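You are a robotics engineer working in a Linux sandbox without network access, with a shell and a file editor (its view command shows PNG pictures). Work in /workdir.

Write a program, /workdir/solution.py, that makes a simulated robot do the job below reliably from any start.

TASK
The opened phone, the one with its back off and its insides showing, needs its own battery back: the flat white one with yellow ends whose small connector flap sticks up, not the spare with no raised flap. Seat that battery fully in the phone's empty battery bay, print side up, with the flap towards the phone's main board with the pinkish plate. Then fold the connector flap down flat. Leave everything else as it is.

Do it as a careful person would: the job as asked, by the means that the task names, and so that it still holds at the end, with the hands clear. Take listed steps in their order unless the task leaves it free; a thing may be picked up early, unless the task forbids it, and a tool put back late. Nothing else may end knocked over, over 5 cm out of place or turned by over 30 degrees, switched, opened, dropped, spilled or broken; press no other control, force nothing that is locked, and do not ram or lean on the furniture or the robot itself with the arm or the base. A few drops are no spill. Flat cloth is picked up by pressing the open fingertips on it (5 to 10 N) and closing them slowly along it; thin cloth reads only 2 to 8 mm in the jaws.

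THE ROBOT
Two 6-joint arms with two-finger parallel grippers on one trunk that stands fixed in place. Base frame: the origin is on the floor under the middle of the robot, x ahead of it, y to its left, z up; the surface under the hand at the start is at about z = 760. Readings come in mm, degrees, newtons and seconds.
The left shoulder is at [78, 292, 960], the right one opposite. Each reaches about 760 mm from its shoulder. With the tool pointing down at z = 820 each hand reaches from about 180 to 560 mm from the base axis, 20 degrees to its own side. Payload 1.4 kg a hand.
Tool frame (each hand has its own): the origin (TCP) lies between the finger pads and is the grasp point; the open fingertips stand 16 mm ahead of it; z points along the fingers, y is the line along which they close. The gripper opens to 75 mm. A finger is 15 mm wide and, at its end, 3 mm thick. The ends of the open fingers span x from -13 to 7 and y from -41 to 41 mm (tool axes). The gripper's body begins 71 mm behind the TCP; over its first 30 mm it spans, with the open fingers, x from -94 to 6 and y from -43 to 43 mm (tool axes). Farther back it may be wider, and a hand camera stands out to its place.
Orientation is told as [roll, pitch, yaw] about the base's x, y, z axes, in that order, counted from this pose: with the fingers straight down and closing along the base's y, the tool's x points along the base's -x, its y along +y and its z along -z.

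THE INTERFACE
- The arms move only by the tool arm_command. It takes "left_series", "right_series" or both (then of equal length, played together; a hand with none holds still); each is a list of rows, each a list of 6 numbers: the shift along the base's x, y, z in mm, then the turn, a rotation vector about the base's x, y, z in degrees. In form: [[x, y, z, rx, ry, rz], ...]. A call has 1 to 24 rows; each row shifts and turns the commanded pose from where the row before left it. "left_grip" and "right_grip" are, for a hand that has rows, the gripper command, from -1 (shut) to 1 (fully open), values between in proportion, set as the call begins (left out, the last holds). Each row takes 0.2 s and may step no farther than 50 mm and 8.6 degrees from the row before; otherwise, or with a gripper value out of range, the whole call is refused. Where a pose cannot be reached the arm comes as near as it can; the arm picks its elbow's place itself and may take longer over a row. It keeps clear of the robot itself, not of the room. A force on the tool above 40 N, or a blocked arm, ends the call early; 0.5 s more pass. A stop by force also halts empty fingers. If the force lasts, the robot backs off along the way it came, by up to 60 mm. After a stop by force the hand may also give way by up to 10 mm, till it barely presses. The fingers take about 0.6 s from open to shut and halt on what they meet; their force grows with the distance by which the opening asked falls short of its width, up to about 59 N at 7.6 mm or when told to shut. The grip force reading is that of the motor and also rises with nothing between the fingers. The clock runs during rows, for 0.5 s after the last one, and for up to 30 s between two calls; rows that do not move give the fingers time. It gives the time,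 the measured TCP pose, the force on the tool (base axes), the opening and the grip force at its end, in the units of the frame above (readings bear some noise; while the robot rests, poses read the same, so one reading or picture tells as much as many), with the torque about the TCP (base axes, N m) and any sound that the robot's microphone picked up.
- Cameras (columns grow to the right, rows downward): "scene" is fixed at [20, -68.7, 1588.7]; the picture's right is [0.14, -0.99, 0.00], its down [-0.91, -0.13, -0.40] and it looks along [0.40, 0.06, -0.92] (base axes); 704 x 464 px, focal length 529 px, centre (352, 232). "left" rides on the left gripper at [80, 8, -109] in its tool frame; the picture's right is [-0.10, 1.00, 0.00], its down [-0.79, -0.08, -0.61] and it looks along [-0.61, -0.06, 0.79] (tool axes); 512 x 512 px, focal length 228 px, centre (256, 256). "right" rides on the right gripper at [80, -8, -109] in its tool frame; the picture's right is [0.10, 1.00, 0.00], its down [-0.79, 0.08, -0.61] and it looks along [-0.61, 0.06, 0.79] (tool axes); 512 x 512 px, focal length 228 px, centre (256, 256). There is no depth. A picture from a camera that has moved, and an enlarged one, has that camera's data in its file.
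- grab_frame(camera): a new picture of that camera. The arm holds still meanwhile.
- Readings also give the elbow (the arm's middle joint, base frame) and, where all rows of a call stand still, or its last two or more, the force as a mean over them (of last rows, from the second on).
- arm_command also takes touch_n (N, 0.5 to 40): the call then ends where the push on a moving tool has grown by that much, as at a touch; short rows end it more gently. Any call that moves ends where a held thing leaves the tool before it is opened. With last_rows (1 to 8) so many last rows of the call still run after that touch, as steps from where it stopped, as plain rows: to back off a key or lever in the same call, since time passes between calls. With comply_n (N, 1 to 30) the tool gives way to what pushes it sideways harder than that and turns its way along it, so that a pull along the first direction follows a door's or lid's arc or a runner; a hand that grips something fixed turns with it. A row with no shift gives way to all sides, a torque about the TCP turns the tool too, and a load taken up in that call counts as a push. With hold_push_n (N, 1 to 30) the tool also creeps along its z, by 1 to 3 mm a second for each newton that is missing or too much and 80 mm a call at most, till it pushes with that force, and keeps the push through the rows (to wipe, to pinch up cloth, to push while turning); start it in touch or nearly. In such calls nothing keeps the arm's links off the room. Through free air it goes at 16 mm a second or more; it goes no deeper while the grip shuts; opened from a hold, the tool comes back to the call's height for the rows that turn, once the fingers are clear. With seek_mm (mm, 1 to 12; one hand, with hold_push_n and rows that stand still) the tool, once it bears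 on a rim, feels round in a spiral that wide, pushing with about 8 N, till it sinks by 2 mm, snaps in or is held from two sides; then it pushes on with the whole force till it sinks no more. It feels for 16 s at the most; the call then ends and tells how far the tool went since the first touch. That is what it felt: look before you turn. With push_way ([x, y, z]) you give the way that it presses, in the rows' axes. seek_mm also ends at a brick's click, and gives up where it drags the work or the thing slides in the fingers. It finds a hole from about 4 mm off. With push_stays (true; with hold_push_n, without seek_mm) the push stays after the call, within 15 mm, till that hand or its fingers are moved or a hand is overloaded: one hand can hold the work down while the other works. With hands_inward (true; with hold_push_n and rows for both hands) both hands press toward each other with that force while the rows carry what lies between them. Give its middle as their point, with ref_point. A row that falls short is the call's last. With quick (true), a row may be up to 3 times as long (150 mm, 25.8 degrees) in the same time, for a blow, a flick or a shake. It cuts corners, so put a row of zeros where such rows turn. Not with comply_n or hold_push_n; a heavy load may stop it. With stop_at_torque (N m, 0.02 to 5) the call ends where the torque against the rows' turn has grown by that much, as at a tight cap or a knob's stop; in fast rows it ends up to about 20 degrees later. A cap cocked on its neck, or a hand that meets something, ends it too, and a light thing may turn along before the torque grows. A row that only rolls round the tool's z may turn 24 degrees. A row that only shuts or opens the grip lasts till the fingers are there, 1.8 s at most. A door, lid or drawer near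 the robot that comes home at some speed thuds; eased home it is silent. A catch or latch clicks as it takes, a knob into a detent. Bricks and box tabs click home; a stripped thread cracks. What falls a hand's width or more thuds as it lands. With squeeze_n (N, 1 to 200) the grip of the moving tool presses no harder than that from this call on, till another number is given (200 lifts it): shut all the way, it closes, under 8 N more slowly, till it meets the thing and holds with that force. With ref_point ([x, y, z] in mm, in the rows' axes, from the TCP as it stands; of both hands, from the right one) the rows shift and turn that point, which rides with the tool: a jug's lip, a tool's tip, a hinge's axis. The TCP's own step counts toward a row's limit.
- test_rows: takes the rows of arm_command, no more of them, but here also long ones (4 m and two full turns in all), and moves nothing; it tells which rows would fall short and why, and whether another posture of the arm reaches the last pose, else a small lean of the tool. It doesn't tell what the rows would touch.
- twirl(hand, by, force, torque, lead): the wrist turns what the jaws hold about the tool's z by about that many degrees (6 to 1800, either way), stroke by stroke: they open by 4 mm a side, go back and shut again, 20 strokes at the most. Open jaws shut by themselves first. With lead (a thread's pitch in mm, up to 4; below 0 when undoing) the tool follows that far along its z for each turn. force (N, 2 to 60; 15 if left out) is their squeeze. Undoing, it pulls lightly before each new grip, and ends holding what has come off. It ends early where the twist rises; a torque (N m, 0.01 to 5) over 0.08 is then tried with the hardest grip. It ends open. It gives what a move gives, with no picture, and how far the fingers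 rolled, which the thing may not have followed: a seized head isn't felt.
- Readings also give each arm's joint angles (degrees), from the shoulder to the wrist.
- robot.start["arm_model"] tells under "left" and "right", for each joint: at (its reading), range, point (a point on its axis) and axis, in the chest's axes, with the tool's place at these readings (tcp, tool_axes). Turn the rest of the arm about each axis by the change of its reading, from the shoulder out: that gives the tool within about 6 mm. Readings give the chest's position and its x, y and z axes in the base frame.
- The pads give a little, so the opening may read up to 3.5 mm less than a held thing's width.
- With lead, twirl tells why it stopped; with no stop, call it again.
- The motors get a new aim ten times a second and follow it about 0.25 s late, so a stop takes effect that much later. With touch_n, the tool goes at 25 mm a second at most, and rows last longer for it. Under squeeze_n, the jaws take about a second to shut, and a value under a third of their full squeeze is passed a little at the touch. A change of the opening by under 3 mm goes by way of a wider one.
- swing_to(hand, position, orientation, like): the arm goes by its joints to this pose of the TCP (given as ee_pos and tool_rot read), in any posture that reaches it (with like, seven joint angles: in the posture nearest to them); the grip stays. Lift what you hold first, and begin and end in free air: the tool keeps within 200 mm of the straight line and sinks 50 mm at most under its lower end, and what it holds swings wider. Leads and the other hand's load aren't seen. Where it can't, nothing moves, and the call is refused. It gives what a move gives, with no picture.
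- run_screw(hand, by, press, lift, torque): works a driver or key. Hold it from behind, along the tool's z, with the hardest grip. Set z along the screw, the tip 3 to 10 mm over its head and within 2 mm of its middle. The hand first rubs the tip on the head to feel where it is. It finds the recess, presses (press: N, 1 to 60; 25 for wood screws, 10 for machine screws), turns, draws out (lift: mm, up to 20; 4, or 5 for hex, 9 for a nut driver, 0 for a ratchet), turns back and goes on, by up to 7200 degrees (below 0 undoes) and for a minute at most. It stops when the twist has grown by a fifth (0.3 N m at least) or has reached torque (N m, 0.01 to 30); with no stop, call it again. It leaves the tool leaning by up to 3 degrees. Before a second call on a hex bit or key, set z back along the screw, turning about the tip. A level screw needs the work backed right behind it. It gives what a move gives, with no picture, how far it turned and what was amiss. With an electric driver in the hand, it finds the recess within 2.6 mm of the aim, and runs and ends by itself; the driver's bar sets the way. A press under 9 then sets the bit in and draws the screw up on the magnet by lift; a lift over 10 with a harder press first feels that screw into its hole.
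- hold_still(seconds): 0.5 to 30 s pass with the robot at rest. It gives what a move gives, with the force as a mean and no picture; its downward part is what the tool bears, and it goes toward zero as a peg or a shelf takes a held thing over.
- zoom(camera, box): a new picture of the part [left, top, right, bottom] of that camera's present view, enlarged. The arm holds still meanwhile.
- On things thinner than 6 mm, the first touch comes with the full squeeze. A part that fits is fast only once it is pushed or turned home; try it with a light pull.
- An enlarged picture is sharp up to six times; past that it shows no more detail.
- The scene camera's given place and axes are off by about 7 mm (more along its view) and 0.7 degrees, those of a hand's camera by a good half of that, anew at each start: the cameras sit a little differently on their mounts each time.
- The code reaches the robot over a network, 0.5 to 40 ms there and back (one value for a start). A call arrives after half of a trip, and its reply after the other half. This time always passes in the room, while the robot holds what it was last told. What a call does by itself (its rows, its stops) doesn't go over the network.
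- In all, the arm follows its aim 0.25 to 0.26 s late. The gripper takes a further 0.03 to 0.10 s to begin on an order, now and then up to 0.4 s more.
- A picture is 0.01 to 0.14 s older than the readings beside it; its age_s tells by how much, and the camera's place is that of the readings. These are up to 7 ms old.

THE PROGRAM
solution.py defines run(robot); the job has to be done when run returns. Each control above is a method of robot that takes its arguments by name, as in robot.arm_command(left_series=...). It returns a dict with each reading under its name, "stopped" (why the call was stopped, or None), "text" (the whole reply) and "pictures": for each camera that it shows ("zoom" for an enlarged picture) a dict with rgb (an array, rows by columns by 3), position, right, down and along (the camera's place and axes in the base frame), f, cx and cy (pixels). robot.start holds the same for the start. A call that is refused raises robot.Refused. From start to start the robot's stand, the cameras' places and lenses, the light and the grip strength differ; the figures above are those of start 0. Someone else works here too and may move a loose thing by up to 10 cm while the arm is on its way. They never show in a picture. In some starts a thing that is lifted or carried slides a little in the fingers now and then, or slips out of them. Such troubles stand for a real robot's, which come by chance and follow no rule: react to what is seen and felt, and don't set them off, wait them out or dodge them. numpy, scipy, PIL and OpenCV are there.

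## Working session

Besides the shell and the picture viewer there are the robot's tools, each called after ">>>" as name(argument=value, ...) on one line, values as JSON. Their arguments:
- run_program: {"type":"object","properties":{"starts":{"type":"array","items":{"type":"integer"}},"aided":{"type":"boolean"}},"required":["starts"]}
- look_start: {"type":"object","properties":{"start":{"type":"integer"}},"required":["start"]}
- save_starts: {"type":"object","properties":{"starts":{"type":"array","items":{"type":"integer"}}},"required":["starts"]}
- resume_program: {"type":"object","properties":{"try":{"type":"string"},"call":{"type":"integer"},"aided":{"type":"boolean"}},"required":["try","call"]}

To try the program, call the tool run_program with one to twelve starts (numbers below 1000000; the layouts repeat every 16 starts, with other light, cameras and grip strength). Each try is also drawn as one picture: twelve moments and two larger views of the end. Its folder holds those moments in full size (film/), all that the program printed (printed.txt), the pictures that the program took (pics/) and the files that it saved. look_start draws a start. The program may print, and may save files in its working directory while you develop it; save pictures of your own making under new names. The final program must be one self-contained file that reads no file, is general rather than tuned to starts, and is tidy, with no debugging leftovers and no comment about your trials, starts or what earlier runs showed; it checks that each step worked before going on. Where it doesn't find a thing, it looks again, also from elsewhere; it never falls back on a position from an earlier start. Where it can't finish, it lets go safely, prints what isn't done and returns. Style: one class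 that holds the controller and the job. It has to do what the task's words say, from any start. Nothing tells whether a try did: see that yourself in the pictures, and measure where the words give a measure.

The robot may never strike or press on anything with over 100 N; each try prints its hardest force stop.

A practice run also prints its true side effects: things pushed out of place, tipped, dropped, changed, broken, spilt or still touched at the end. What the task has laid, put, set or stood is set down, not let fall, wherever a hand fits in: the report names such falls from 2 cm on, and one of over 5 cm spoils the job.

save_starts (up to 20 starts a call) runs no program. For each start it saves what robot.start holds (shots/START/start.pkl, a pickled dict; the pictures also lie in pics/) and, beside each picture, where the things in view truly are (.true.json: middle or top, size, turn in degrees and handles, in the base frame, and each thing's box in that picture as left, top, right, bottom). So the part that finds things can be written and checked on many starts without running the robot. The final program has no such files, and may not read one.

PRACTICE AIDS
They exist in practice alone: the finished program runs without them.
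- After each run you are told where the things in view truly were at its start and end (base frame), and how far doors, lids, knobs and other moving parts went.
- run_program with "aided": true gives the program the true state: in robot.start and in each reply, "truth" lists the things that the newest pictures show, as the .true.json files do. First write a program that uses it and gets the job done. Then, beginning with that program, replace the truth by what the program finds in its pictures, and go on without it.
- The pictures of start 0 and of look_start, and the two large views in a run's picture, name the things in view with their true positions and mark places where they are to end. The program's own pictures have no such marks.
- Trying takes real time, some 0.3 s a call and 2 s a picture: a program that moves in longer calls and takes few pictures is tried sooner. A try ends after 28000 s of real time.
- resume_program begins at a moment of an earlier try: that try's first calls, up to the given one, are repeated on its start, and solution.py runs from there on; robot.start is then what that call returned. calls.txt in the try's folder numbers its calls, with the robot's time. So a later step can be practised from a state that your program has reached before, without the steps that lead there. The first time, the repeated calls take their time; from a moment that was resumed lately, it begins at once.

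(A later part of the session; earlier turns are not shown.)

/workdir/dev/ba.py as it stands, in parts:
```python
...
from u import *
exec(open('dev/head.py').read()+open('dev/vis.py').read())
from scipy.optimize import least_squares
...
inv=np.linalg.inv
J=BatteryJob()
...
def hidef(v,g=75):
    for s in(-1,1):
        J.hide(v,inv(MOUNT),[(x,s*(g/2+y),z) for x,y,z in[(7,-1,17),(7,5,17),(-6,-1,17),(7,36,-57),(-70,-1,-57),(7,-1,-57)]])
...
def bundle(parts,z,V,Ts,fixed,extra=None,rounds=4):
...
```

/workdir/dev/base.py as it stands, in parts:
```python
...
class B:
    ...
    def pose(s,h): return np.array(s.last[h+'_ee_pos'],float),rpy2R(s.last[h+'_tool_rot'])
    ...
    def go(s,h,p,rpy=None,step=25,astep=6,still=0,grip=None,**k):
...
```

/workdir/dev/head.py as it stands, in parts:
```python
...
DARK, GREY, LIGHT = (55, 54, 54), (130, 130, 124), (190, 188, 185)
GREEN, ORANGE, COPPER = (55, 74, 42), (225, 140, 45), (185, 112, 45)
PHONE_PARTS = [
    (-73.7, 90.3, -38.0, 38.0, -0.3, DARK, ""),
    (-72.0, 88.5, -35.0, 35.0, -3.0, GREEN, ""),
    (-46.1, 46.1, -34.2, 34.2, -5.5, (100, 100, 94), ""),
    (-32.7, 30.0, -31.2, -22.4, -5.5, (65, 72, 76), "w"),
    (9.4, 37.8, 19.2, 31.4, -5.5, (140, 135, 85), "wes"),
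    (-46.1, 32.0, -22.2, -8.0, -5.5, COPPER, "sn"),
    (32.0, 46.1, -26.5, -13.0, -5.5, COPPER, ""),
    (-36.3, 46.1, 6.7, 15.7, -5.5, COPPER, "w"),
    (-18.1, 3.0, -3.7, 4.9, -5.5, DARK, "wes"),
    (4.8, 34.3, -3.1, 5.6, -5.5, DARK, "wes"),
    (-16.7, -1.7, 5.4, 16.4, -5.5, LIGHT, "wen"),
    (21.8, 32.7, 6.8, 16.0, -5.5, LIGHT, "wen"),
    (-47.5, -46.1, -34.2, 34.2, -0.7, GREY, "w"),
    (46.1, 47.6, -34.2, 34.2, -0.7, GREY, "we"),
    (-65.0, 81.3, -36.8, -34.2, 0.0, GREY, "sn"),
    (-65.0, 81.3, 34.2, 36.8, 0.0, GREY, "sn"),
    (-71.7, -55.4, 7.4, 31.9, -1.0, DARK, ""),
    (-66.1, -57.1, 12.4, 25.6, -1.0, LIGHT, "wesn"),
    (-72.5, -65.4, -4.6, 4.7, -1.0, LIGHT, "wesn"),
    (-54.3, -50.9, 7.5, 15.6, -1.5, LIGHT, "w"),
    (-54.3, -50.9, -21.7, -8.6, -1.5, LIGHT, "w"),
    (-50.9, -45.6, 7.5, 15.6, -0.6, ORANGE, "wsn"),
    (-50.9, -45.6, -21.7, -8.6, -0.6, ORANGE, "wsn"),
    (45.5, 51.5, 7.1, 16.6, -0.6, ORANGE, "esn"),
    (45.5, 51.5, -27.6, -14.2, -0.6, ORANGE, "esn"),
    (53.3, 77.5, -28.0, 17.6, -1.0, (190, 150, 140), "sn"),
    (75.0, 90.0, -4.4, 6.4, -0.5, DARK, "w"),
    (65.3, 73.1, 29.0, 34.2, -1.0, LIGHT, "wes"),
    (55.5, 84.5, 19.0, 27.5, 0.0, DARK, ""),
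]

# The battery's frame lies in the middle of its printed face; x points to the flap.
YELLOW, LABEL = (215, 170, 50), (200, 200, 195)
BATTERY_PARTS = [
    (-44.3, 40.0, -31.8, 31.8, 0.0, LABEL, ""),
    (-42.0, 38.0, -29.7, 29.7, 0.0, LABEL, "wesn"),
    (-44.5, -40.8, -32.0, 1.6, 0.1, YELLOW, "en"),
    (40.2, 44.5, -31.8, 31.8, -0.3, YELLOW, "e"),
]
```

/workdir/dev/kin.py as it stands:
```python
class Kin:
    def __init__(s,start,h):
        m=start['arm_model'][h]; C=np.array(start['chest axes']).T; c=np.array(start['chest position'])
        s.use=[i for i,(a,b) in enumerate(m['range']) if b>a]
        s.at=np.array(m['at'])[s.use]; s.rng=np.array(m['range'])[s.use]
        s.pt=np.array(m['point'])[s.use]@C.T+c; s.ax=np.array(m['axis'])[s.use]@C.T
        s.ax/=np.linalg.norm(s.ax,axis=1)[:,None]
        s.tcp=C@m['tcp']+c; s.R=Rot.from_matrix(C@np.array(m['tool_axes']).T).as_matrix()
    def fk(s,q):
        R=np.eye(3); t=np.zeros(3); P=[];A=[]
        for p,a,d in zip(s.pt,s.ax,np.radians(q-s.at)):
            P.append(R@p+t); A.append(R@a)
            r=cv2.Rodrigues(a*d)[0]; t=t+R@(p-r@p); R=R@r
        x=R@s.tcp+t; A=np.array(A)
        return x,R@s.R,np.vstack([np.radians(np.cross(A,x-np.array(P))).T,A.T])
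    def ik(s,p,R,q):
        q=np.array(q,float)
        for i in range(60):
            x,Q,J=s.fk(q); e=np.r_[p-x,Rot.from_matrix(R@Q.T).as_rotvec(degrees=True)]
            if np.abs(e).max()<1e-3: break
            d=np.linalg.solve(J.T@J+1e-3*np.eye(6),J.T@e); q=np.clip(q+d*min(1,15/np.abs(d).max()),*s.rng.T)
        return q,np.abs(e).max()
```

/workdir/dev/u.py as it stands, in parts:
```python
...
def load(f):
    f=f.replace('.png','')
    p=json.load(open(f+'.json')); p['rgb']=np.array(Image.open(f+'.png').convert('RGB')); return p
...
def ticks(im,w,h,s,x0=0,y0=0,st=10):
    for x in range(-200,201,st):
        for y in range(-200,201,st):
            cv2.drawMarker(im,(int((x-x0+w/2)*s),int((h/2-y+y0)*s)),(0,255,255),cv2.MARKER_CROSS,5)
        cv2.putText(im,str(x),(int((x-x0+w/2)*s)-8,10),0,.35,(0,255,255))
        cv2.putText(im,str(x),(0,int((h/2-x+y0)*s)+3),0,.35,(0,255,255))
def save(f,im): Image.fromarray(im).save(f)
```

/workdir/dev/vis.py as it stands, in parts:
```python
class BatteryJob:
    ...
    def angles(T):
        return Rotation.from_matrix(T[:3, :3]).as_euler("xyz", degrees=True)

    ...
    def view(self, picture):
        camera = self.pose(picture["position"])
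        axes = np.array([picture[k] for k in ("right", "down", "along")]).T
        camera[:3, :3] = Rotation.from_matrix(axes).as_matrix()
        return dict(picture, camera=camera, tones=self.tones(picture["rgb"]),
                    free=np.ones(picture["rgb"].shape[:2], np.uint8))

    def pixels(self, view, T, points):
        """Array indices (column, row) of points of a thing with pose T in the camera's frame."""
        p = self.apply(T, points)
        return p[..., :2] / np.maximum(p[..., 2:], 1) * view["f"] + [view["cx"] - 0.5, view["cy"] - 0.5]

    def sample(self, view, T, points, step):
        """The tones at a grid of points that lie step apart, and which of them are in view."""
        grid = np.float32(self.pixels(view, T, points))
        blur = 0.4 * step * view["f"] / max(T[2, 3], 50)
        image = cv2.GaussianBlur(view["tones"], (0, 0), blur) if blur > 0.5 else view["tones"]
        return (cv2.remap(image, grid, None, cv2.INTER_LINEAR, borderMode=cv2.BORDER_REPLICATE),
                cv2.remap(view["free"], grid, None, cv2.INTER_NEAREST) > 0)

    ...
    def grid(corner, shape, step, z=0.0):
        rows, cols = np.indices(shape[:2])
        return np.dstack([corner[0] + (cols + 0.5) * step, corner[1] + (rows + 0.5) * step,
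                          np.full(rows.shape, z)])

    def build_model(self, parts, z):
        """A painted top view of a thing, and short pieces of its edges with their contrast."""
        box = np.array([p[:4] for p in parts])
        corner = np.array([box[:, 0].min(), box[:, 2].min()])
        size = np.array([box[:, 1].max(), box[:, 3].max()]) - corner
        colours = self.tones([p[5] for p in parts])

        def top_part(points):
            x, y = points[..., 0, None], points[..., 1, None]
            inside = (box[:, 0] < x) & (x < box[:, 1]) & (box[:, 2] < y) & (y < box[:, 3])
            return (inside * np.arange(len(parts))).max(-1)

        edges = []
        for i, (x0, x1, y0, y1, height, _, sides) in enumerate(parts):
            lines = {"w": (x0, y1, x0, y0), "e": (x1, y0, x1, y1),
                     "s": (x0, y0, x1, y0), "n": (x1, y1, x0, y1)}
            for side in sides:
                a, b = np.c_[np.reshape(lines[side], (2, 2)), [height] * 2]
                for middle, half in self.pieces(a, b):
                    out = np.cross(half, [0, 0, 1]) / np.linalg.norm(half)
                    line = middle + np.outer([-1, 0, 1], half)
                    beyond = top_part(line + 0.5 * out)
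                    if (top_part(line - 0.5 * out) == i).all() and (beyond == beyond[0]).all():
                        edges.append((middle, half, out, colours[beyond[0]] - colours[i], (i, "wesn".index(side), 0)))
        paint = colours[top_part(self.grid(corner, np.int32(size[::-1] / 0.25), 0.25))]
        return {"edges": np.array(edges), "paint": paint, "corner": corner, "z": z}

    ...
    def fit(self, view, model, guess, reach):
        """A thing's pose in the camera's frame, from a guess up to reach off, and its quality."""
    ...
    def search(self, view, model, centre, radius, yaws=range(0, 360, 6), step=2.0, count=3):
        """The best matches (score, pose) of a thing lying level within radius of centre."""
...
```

View /workdir/pics/a.png

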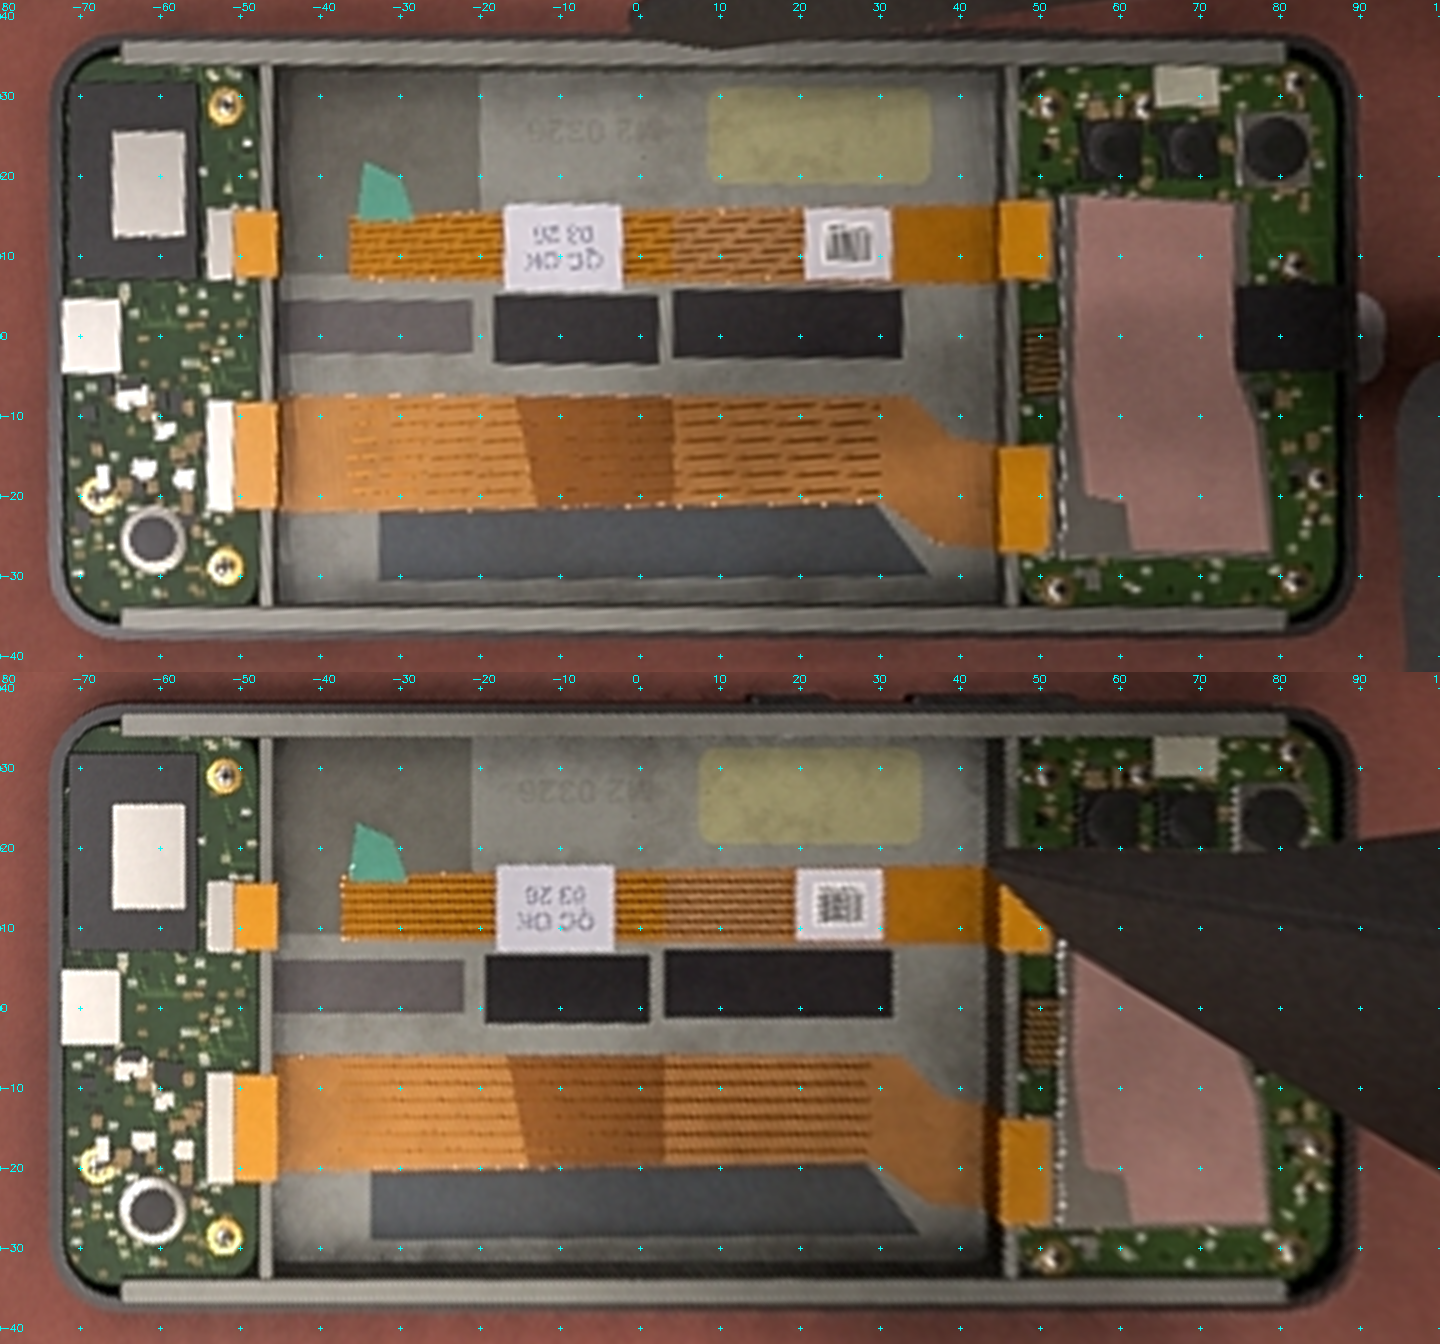

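```bash
cd /workdir; python3 - <<'E'
s=open('dev/head.py').read()
a=s.index('PHONE_PARTS = ['); b=s.index("# The battery's frame")
s=s[:a]+'''PHONE_PARTS = [
    (-73.7, 90.3, -38.0, 38.0, -0.3, DARK, ""),
    (-72.0, 88.5, -35.0, 35.0, -3.0, GREEN, ""),
    (-45.9, 45.9, -34.0, 34.0, -4.5, (115, 115, 108), ""),
    (-45.9, -20.0, -34.0, 34.0, -4.5, (95, 94, 86), ""),
    (-33.1, 33.0, -30.7, -21.7, -4.45, (65, 72, 76), "w"),
    (9.05, 37.55, 19.7, 31.4, -4.45, (140, 135, 85), "wes"),
    (-45.9, 34.0, -21.7, -7.45, -4.45, COPPER, "n"),
    (34.0, 45.9, -26.0, -13.0, -4.45, COPPER, ""),
    (-36.7, 45.9, 7.1, 16.2, -4.3, COPPER, ""),
    (-18.4, 2.75, -3.4, 5.3, -4.45, DARK, "wes"),
    (4.55, 33.95, -2.7, 6.0, -4.45, DARK, "wes"),
    (-17.1, -1.9, 5.9, 17.0, -4.1, LIGHT, "wen"),
    (21.25, 32.6, 7.0, 16.5, -4.1, LIGHT, "wen"),
    (-47.5, -45.9, -34.0, 34.0, -0.3, GREY, "we"),
    (45.9, 47.5, -34.0, 34.0, -0.3, GREY, "we"),
    (-65.0, 81.0, -36.8, -34.0, 0.0, GREY, "sn"),
    (-65.0, 81.0, 34.0, 36.8, 0.0, GREY, "sn"),
    (-71.5, -55.4, 7.0, 31.9, 0.0, DARK, "sn"),
    (-65.9, -56.9, 12.4, 25.5, 0.1, LIGHT, "wesn"),
    (-72.3, -65.0, -4.7, 4.7, -0.3, LIGHT, "wesn"),
    (-54.1, -50.85, 7.2, 15.9, 0.1, LIGHT, "wsn"),
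    (-54.1, -50.85, -21.9, -8.2, 0.1, LIGHT, "wsn"),
    (-50.85, -45.4, 7.5, 15.6, 0.0, ORANGE, "wsn"),
    (-50.85, -45.4, -21.6, -8.6, 0.0, ORANGE, "wsn"),
    (45.4, 50.9, 7.1, 16.8, 0.0, ORANGE, "esn"),
    (45.4, 50.9, -27.0, -13.9, 0.0, ORANGE, "esn"),
    (53.3, 77.5, -27.9, 17.3, -0.7, (190, 150, 140), "s"),
    (74.4, 90.0, -4.4, 6.4, -0.25, DARK, "w"),
    (64.8, 72.85, 28.85, 34.0, -0.8, LIGHT, "wes"),
    (55.5, 84.5, 19.0, 27.5, 0.0, DARK, ""),
]

'''+s[b:]
open('dev/head.py','w').write(s)
s=open('dev/vis.py').read()
s=s.replace('''                    line = middle + np.outer([-1, 0, 1], half)
                    beyond = top_part(line + 0.5 * out)
                    if (top_part(line - 0.5 * out) == i).all() and (beyond == beyond[0]).all():
                        edges.append((middle, half, out, colours[beyond[0]] - colours[i], (i, "wesn".index(side), 0)))
''','''                    edges.append((middle, half, out, colours[top_part(middle + 0.5 * out)] - colours[i], (i, "wesn".index(side), 0)))
''')
open('dev/vis.py','w').write(s)
E
sed -i 's/\[({(14,4):1},0).*$/[({(15,4):1},0),({(16,4):1},0),({(15,2):1},-36.8),({(16,3):1},36.8),({(13,0):1,(14,1):1},0)])/' dev/ba.py
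python3 dev/ba.py | grep '^[0-9]* (' | cut -c1-130
cat > dev/bb.py <<'E'
exec(open('dev/ba.py').read().split("if __name__")[0])
R='runs/004_start0/pics/'
v=J.view(load(R+'057_zoom'))
obj=np.array([(-44.5,-32,0),(-44.3,31.8,0),(44.5,31.8,0),(44.5,-31.8,0)],float); px=np.array([(166,123),(402,145),(346,391),(171,371)],float)
K=np.array([[v['f'],0,v['cx']],[0,v['f'],v['cy']],[0,0,1]])
ok,r,t=cv2.solvePnP(obj,px,K,None); T=np.eye(4); T[:3,:3]=cv2.Rodrigues(r)[0]; T[:3,3]=t.ravel()
m=J.build_model(BATTERY_PARTS,0)
m['paint']=J.sample(v,T,J.grid(m['corner'],m['paint'].shape,.25),.25)[0]
m['print']=dict(corner=np.array([-34.,-26]),z=0,paint=J.sample(v,T,J.grid((-34,-26),(208,272),.25),.25)[0])
V=[];Ts=[]
for f in [R+n+'_zoom' for n in('054','057','060','064','067','070','074','077')]+['runs/003_start0/pics/%s_zoom'%n for n in('009','012','018')]:
    v=J.view(load(f)); hidef(v)
    c=J.search(v,m,(447,-35,780),40,range(4,30,4))[0]
    T,q=J.fit(v,m,inv(v['camera'])@c[1],12); W=v['camera']@T; print(f[-8:],round(c[0],2),round(q,2),W[:3,3],J.angles(W))
    if q>.5: V.append(v);Ts.append(T)
P=[BATTERY_PARTS[0],BATTERY_PARTS[1],BATTERY_PARTS[2],BATTERY_PARTS[3][:6]+('we',)]
parts=bundle(P,0,V,Ts,[({(1,4):1},0),({(1,2):1},-29.7),({(1,3):1},29.7),({(1,0):1},-42)],rounds=5)
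ims=[]
for v,T in zip(V,Ts):
    W=v['camera']@T; print('#',W[:3,3],J.angles(W))
    g=np.float32(J.pixels(v,T,J.grid((-50,-36),(72*5,110*5),1/5,0)))
    im=np.ascontiguousarray(cv2.remap(v['rgb'],g,None,cv2.INTER_CUBIC)[::-1]); ticks(im,110,72,5,5,0); ims.append(im)
ims=(ims+ims)[:9]
save('pics/a.png',np.vstack([np.hstack(ims[i:i+3]) for i in(0,3,6)]))
pickle.dump((V,Ts,parts),open('dev/bat.pkl','wb'))
E
python3 dev/bb.py
```

```text
4 (-33.07, 33.00, -30.70, -21.70, -4.41,  w:52/98%/0.03
5 (9.06, 37.57, 19.68, 31.40, -4.47,  w:60/93%/0.03 e:50/94%/0.04 s:146/96%/0.04
6 (-45.90, 34.00, -21.70, -7.44, -4.45,  n:400/97%/0.03
9 (-18.39, 2.77, -3.40, 5.30, -4.41,  w:32/100%/0.02 e:33/100%/0.02 s:130/100%/0.02
10 (4.55, 33.94, -2.68, 6.00, -4.44,  w:33/100%/0.02 e:31/100%/0.02 s:163/99%/0.02
11 (-17.14, -1.86, 5.90, 17.00, -4.05,  w:64/98%/0.03 e:66/97%/0.03 n:98/100%/0.01
12 (21.24, 32.59, 7.00, 16.49, -4.09,  w:66/98%/0.02 e:61/93%/0.03 n:65/98%/0.02
13 (-47.47, -45.99, -34.00, 34.00, -0.32,  w:207/71%/0.03 e:207/72%/0.04
14 (45.88, 47.47, -34.00, 34.00, -0.32,  w:240/71%/0.05 e:237/77%/0.06
15 (-65.00, 81.00, -36.80, -34.00, -0.00,  s:589/99%/0.03 n:587/97%/0.04
16 (-65.00, 81.00, 33.97, 36.80, 0.00,  s:557/92%/0.03 n:527/98%/0.02
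17 (-71.50, -55.40, 7.16, 31.77, -0.36,  s:54/100%/0.03 n:54/98%/0.03
18 (-65.88, -56.85, 12.38, 25.50, 0.10,  w:34/100%/0.02 e:32/100%/0.02 s:36/100%/0.02 n:36/100%/0.02
19 (-72.27, -64.98, -4.72, 4.69, -0.31,  w:36/100%/0.02 e:36/100%/0.02 s:18/100%/0.03 n:18/100%/0.02
20 (-54.08, -50.85, 6.98, 15.94, 0.08,  w:16/100%/0.03 s:18/100%/0.04 n:16/100%/0.03
21 (-54.10, -50.85, -21.92, -7.99, 0.07,  w:38/97%/0.03 s:19/84%/0.04 n:21/100%/0.03
22 (-50.82, -45.40, 7.04, 15.83, 0.12,  w:16/94%/0.01 s:18/94%/0.08 n:16/88%/0.07
23 (-50.81, -45.40, -21.85, -8.03, 0.06,  w:38/92%/0.04 s:20/80%/0.08 n:21/95%/0.08
24 (45.40, 50.93, 6.88, 16.50, -0.03,  e:42/79%/0.04 s:23/74%/0.08 n:21/76%/0.10
25 (45.40, 50.84, -26.72, -13.59, 0.14,  e:39/79%/0.08 s:19/63%/0.12 n:22/64%/0.05
26 (53.30, 77.50, -27.92, 17.30, -0.69,  s:73/90%/0.04
27 (74.37, 90.00, -4.40, 6.40, -0.20,  w:35/100%/0.04
28 (64.76, 72.85, 28.84, 34.00, -0.79,  w:18/100%/0.03 e:18/100%/0.02 s:18/100%/0.03
054_zoom 0.83 0.94 [454.07 -25.61 782.04] [ 5.11 -1.38 17.07]
057_zoom 0.9 1.0 [451.19 -31.09 780.05] [ 5.01 -0.86 17.04]
060_zoom 0.75 0.95 [450.39 -26.76 783.43] [ 4.48 -0.99 17.94]
064_zoom 0.77 0.94 [468.13 -21.26 795.11] [ 5.77 -4.5  17.2 ]
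067_zoom 0.79 0.97 [469.19 -17.86 795.53] [ 5.84 -3.7  16.28]
070_zoom 0.6 0.98 [441.12 -27.94 770.96] [ 4.89  1.41 16.29]
074_zoom 0.56 0.98 [444.77 -21.27 776.95] [ 6.18 -0.53 16.28]
077_zoom 0.6 0.99 [441.62 -22.24 777.77] [ 6.46 -0.75 16.12]
009_zoom 0.83 0.99 [449.08 -22.36 778.93] [ 4.7  -0.3  17.29]
012_zoom 0.83 0.93 [450.36 -24.73 780.15] [ 4.92 -0.78 17.02]
018_zoom 0.81 0.98 [447.11 -17.81 781.29] [ 5.2  -0.59 17.32]
1 (-42.00, 37.55, -29.70, 29.70, -0.00,  w:108/92%/0.03 e:101/81%/0.04 s:142/80%/0.03 n:133/93%/0.01
2 (-44.50, -41.97, -32.00, 1.51, -0.02,  e:66/100%/0.02 n:11/82%/0.05
3 (39.79, 44.36, -31.80, 31.80, -0.92,  w:111/85%/0.04 e:106/79%/0.08
# [454.18 -25.77 783.85] [ 5.52 -1.5  16.98]
# [451.39 -31.21 781.4 ] [ 5.36 -0.98 16.94]
# [450.45 -26.9  784.31] [ 4.62 -0.97 17.77]
# [468.48 -21.3  796.35] [ 6.19 -4.68 17.1 ]
# [469.53 -17.85 796.66] [ 6.12 -3.86 16.11]
# [441.57 -28.49 772.34] [ 5.06  0.99 15.9 ]
# [445.81 -22.15 778.61] [ 6.09 -1.12 15.69]
# [443.44 -22.63 779.45] [ 6.24 -0.89 15.88]
# [449.11 -22.51 780.97] [ 5.12 -0.6  17.14]
# [450.47 -24.83 781.59] [ 5.18 -1.12 16.81]
# [446.4  -18.37 783.16] [ 5.39 -0.53 17.22]
```

View /workdir/pics/a.png

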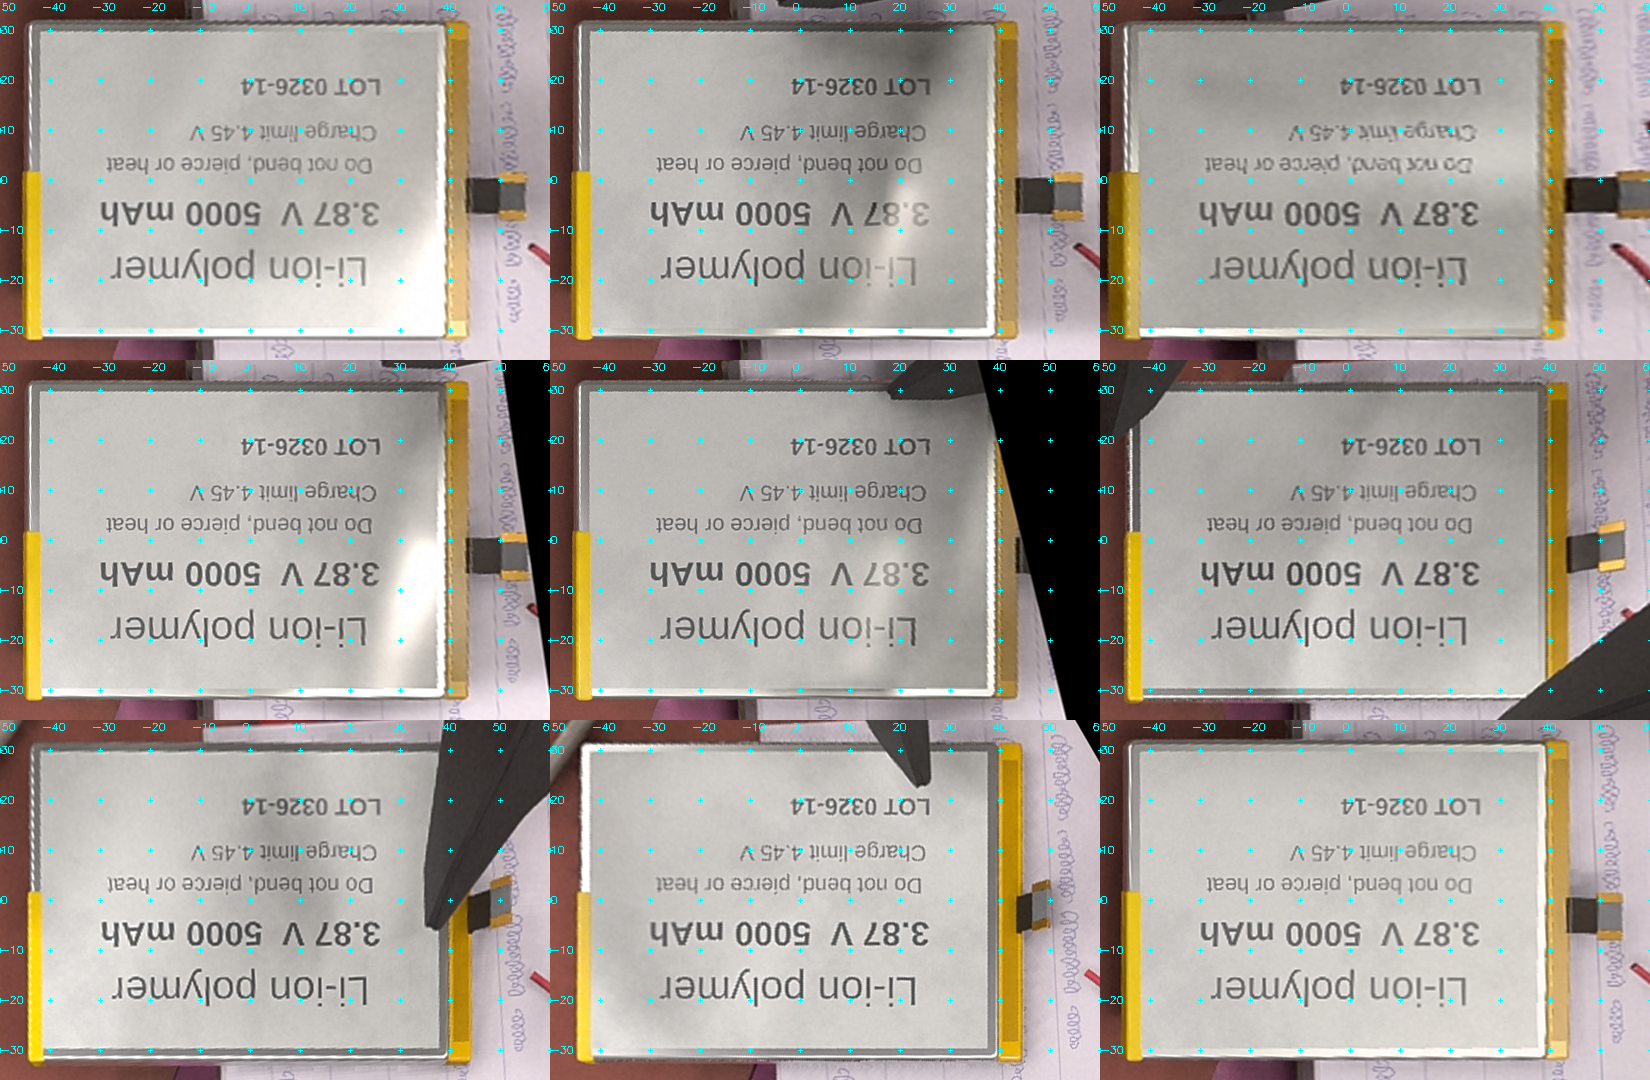

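```bash
cd /workdir; cat > dev/bp.py <<'E'
exec(open('dev/ba.py').read().split("if __name__")[0])
import zlib,textwrap
V,Ts,parts=pickle.load(open('dev/bat.pkl','rb'))
def tex(v,T):
    a,fr=J.sample(v,T,J.grid((-32,-23),(184,240),.25),.1); a=a[...,0]
    bg=cv2.GaussianBlur(cv2.morphologyEx(cv2.GaussianBlur(a,(0,0),.7),cv2.MORPH_CLOSE,np.ones((9,9))),(0,0),2); d=bg-a
    return d/np.percentile(d,98.5)
A=np.median([tex(V[k],Ts[k]) for k in(1,3,4,5,6,7,10)],0)
bits=A>.38
ok,png=cv2.imencode('.png',np.uint8(bits*255),[cv2.IMWRITE_PNG_BILEVEL,1,cv2.IMWRITE_PNG_COMPRESSION,9]); print(len(png))
open('dev/print.py','w').write('# The lettering on the label: a one-bit PNG in steps of 0.25 mm from PRINT_CORNER.\nPRINT_CORNER = (-32.0, -23.0)\nPRINT_PNG = """\n'+'\n'.join(textwrap.wrap(base64.b64encode(png).decode(),100))+'\n"""\n')
save('pics/a.png',cv2.resize(np.uint8(np.clip(np.hstack([A,bits]),0,1)*255)[:,::-1],None,fx=2,fy=2))
E
python3 dev/bp.py
cat > dev/e4.py <<'E'
def run(robot):
    b=B(robot); h='right'; K=Kin(robot.start,h)
    b.go('left',[300,280,990],[0,0,0])
    b.go(h,[300,-100,960],[0,0,0])
    b.go(h,[348,27,830],[0,-20,79],still=2)
    q=np.array(b.last[h+'_joint angles'])[K.use]
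    qc,_=K.ik(*b.cmd[h],q); Jc=K.fk(qc)[2]
    np.set_printoptions(precision=1,suppress=True,linewidth=200); print(Jc)
    rng=np.random.default_rng(0); P0,A0=b.cmd[h]
    def rows(r): b.last=robot.arm_command(right_series=np.array(r,float).tolist())
    back=Jc@np.array([1.2,-1.5,-1.2,2,-2,1.5]); print(back)
    dz=Jc@np.array([.6,1.1,.6,.9,-.9,.9]); print(dz)
    for name in 'CABD':
        E=[]
        for t in range(5):
            P=P0+rng.uniform(-6,6,3); A=Rot.from_rotvec(rng.uniform(-2,2,3),degrees=True).as_matrix()@A0
            def err():
                p,R=b.pose(h); return np.r_[P-p,Rot.from_matrix(A@R.T).as_rotvec(degrees=True)]
            o=[]
            for i in range(7):
                e=err()*(1 if i<2 else .7)
                if name=='C': rows([e])
                if name=='A': rows([(back+e)/2]*2+[0*e]+[-back/3]*3)
                if name=='D': rows([(back+e)/2]*2+[0*e]+[-back])
                if name=='B':
                    a=np.r_[0,np.linspace(1,.3,12)*(-1)**np.arange(12),0]
                    rows([e]+[dz*x for x in np.diff(a)])
                o.append(err())
            print(name,*[x[:3] for x in o[1:]]); E+=o[2:]
        print(name,'rms x10',10*np.sqrt(np.mean(np.square(E),0)))
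E
cat dev/base.py dev/kin.py dev/e4.py > solution.py
```

```text
1266
```

>>> run_program(starts=[2])

```text
start 2: the program ran to its end; ended at 258 s after 143 calls; force stops 0; side effects: none; picture: runs/006_start2/film.png
truly, at the start (base frame, mm): opened phone middle [350.0, 37.0, 766.0], turned -101.0 degrees; battery connector middle [543.0, 25.0, 788.0], turned to 40.0 degrees (shut 0.0, open 70.0); dark blue phone middle [503.0, -142.0, 903.0], turned -120.0 degrees; multimeter hold button middle [371.0, -208.0, 799.0], slid to -0.0 (shut 0.0, open 2.0); multimeter dial middle [341.0, -225.0, 801.0], turned to 0.0 degrees (shut 0.0, open 225.0); multimeter light button middle [368.0, -247.0, 799.0], slid to -0.0 (shut 0.0, open 2.0); black test probe middle [384.0, -179.0, 769.0], turned 179.0 degrees; glue tube cap middle [323.0, -136.0, 772.0], turned -171.0 degrees; screen glue tube middle [388.0, -125.0, 771.0], turned -171.0 degrees; red test probe middle [404.0, -158.0, 766.0], turned -160.0 degrees; multimeter middle [347.0, -226.0, 787.0], turned -95.0 degrees; brass nozzle middle [428.0, -168.0, 766.0], turned -134.0 degrees; phone stand middle [506.0, -144.0, 835.0], turned -120.0 degrees; black test lead middle [263.0, -212.0, 787.0]; opened phone volume button middle [320.0, 81.0, 766.0], slid to -0.0 (shut 0.0, open 1.0); yellow jumper wire spool middle [455.0, -192.0, 769.0], turned -90.0 degrees
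truly, at the end (base frame, mm): opened phone middle [350.0, 37.0, 766.0], turned -101.0 degrees; battery connector middle [543.0, 25.0, 788.0], turned to 40.0 degrees (shut 0.0, open 70.0); screen film middle [351.0, 42.0, 762.0], turned -101.0 degrees; red rubber work mat middle [389.0, 35.0, 761.0], turned -90.0 degrees; opened phone volume button middle [320.0, 81.0, 766.0], slid to -0.0 (shut 0.0, open 1.0); looped white cable middle [433.0, -56.0, 770.0]; flux tin middle [449.0, -66.0, 768.0], turned -90.0 degrees; white phone battery middle [497.0, 15.0, 781.0], turned -164.0 degrees; screen glue tube middle [388.0, -125.0, 771.0], turned -171.0 degrees; red hook probe middle [497.0, 81.0, 768.0], turned -100.0 degrees; red needle pick middle [485.0, -73.0, 765.0], turned -147.0 degrees; green opening pick middle [520.0, -38.0, 761.0], turned -55.0 degrees; red test probe middle [404.0, -158.0, 766.0], turned -160.0 degrees; graphite strip middle [528.0, 100.0, 761.0], turned -71.0 degrees; small black battery middle [509.0, -103.0, 768.0], turned -106.0 degrees; red tape liner middle [515.0, 134.0, 762.0], turned -160.0 degrees
truly, parts that move: battery connector turns from 0 (shut) to 70 (open) degrees: 40 at the start, 40 to 40 on the way, 40 at the end; multimeter hold button slides from 0 (shut) to 2 (open) mm: -0 at the start, -0 to -0 on the way, -0 at the end; multimeter dial turns from 0 (shut) to 225 (open) degrees: 0 at the start, 0 to 0 on the way, 0 at the end; multimeter light button slides from 0 (shut) to 2 (open) mm: -0 at the start, -0 to -0 on the way, -0 at the end; opened phone volume button slides from 0 (shut) to 1 (open) mm: -0 at the start, -0 to -0 on the way, -0 at the end
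 0.0 J [47.3, 34.3, 0.0, 93.5, 35.2, 80.1, -29.6] None
[[-5.7 -1.5 -4.1 -2.9  2.2 -0.8]
 [ 5.  -1.7 -4.5 -3.1 -1.9  0.1]
 [ 0.  -7.3 -4.6 -0.6 -0.1  0. ]
 [ 0.  -0.7 -0.7 -0.7 -0.6  0.1]
 [ 0.   0.7  0.7  0.7 -0.7  0.3]
 [ 1.   0.   0.   0.  -0.3 -0.9]]
[-10.9  11.8  15.5   1.9   1.4   0.4]
[-12.8  -2.4 -11.2  -1.3   2.7   0. ]
C [-0.4 -2.   0.1] [-0.6 -1.8 -0. ] [ 0.5 -0.4  1.6] [0.4 0.  1.6] [1.2 0.9 2. ] [1.5 0.5 1.9]
C [0.9 1.1 2.6] [-1.  -0.4 -0.7] [-1.  -0.3 -0.7] [ 0.4 -0.3 -0.5] [-0.1  0.2 -0.5] [-0.1  0.2 -0.5]
C [-1.3 -0.8 -0.2] [-0.6 -0.6  0.5] [-0.7 -0.5  0.5] [0.9 0.3 0.7] [-0.  -0.5  0.5] [-0.6  0.   0.6]
C [-0.  -0.9 -0.3] [ 1.  -0.1  0.9] [ 1.  -0.1  1. ] [1.2 0.8 0.9] [1.  0.8 0.8] [-0.  -0.2  0.5]
C [-0.4  0.5 -1.1] [ 1.4  0.7 -0.9] [ 0.8  1.3 -1.3] [-0.3 -0.5 -2.6] [-2.3 -0.3 -2.7] [-1.6 -1.2 -1.7]
C rms x10 [ 9.8  6.7 12.6  2.2  1.7  1.4]
A [0.6 0.1 1.3] [1.  0.6 2. ] [-1.1 -0.1 -1.5] [-0.1 -1.  -1.3] [-0.4  0.2 -1.2] [ 0.3 -0.   1.3]
A [2.5 1.1 2.2] [-0.1 -0.   1.6] [ 1.  -1.9 -0.7] [-0.7 -0.6 -0.1] [0.7 2.1 2.6] [ 1.6  2.3 -1. ]
A [ 0.4 -0.7  2.5] [ 0.5 -0.7 -1.6] [0.8 0.5 1. ] [-2.1 -1.6 -2.7] [-0.1  1.3  1.1] [ 3.2 -0.4  1.1]
A [-1.3 -0.4 -0.8] [-1.3 -0.2  0.3] [-0.1 -1.  -0.5] [-0.8  1.3  3. ] [2.5 1.1 4.9] [ 0.  -0.5 -1.5]
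A [ 1.1  0.8 -1.1] [-0.9  1.2  0.2] [ 0.3 -2.  -0.4] [-1.4 -0.9 -1.1] [1.6 1.2 0.4] [-0.3 -0.4 -0.4]
A rms x10 [12.2 11.4 17.1  1.9  2.5  1.1]
B [-0.1 -2.2 -0.7] [2.5 2.7 2.9] [-1.2  0.1 -2.1] [-1.6 -1.2 -1.7] [2.3 0.1 1.9] [0.7 0.9 1.5]
B [ 0.8  1.3 -2. ] [ 0.1 -0.6 -2.2] [1.7 3.  3.6] [-0.7 -1.9 -2.9] [-0.7 -1.2  0.3] [-1.4 -0.2 -1.4]
B [ 1.5 -1.  -1.6] [-0.2 -1.3 -0.9] [0.7 0.7 1.9] [-0.9 -0.8 -1.9] [ 0.7 -0.   1.9] [ 0.3  0.9 -2.5]
B [ 1.1 -0.8  2. ] [-0.2  0.2  0.3] [2.1 1.4 0.6] [-0.4 -1.8 -0.6] [ 0.1 -1.7 -0.9] [-1.8  1.3 -1. ]
B [-1.7 -2.3 -4.1] [-0.2 -2.1 -2.7] [-0.4  2.7 -0.7] [2.1 1.1 3.7] [-0.4 -1.9 -1.1] [ 0.5 -0.4 -0.9]
B rms x10 [12.1 14.7 19.4  2.6  2.7  1.5]
D [-1.9 -3.2 -1.9] [-0.6  0.   0.8] [-0.8  1.7  4.5] [2.7 0.2 0.7] [0.1 2.6 1.2] [ 1.4  0.6 -1.8]
D [-0.  -0.5  0.3] [-1.1  0.2 -2.2] [-1.9 -0.3 -3. ] [ 3.2 -0.3  2.8] [-0.7 -2.4  0.6] [-1.   1.1 -0. ]
D [ 0.2  0.4 -1. ] [-3.4  1.1 -0.3] [-0.5 -0.3 -0.2] [ 0.8  0.8 -1.7] [ 1.4 -1.1  1.4] [ 0.1 -1.9 -1.2]
D [1.6 2.8 3.7] [-0.9 -2.6 -1.5] [-1.8 -1.1 -0.3] [2.7 0.3 2.8] [ 2.2 -0.3 -1.6] [-1.4  0.9 -3.2]
D [ 0.5 -0.   0.8] [1.2 0.2 0.1] [ 2.4  0.3 -1.5] [-0.2  0.9 -2. ] [ 0.2 -1.7 -0.4] [-3.7 -1.3 -1.7]
D rms x10 [17.9 12.5 18.6  2.3  2.3  1.5]
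```

View /workdir/pics/a.png

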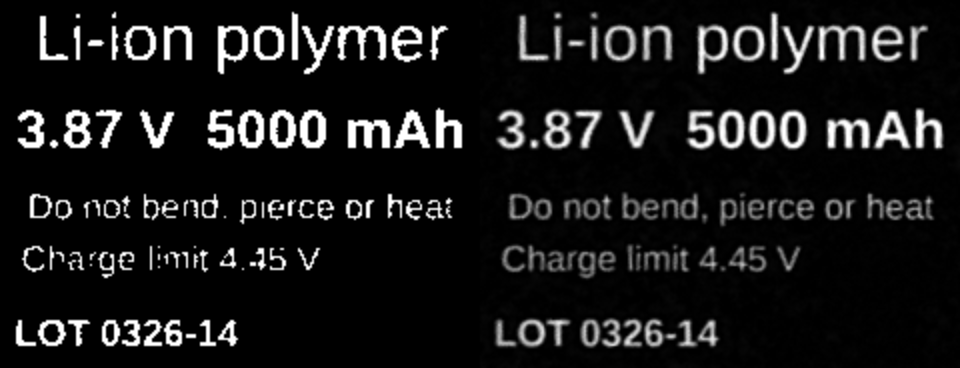

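```bash
cd /workdir; cat > dev/bf.py <<'E'
exec(open('dev/ba.py').read().split("if __name__")[0])
V,Ts,parts=pickle.load(open('dev/bat.pkl','rb'))
H=J.pose((43.8,-3,0),(0,-40,0))
P=[(-3,16,-9,9,0,(200,190,205),''),(0,6,-3.5,3.5,0.1,DARK,'sn'),(5,9.5,-4.6,4.6,.5,(190,140,60),'sn'),(5,9.5,-2.8,2.8,.5,GREY,'wesn')]
ims=[]
for v,T in zip(V,Ts):
    g=np.float32(J.pixels(v,T@H,J.grid((-4,-8),(16*15,20*15),1/15,0)))
    im=np.ascontiguousarray(cv2.remap(v['rgb'],g,None,cv2.INTER_CUBIC)[::-1]); ticks(im,20,16,15,6,0,5); ims.append(im)
del ims[4]
save('pics/a.png',np.vstack([np.hstack(ims[i:i+5]) for i in(0,5)]))
E
python3 dev/bf.py; sed -n 18,19p runs/004_start0/printed.txt
```

```text
 t 38.8 cmd [500. -23. 825.] [ 0.  0. 15.] pos [480.5, -25.7, 838.4] [0.4, -6.3, 14.5] F [-7.6, -4.2, -0.5] [0.03, -0.02, -0.06] gap 75.1 0.0 J [32.1, 70.1, 0.0, 26.4, 77.4, 91.5, 17.5] None
 t 39.9 cmd [445. -38. 835.] [-20.   0.  15.] pos [484.8, -20.6, 824.9] [-4.8, -8.2, 14.8] F [-6.4, -4.2, -1.2] [0.5, -0.65, 0.02] gap 75.1 0.1 J [34.1, 75.0, 0.0, 19.6, 79.3, 97.2, 19.3] None
```

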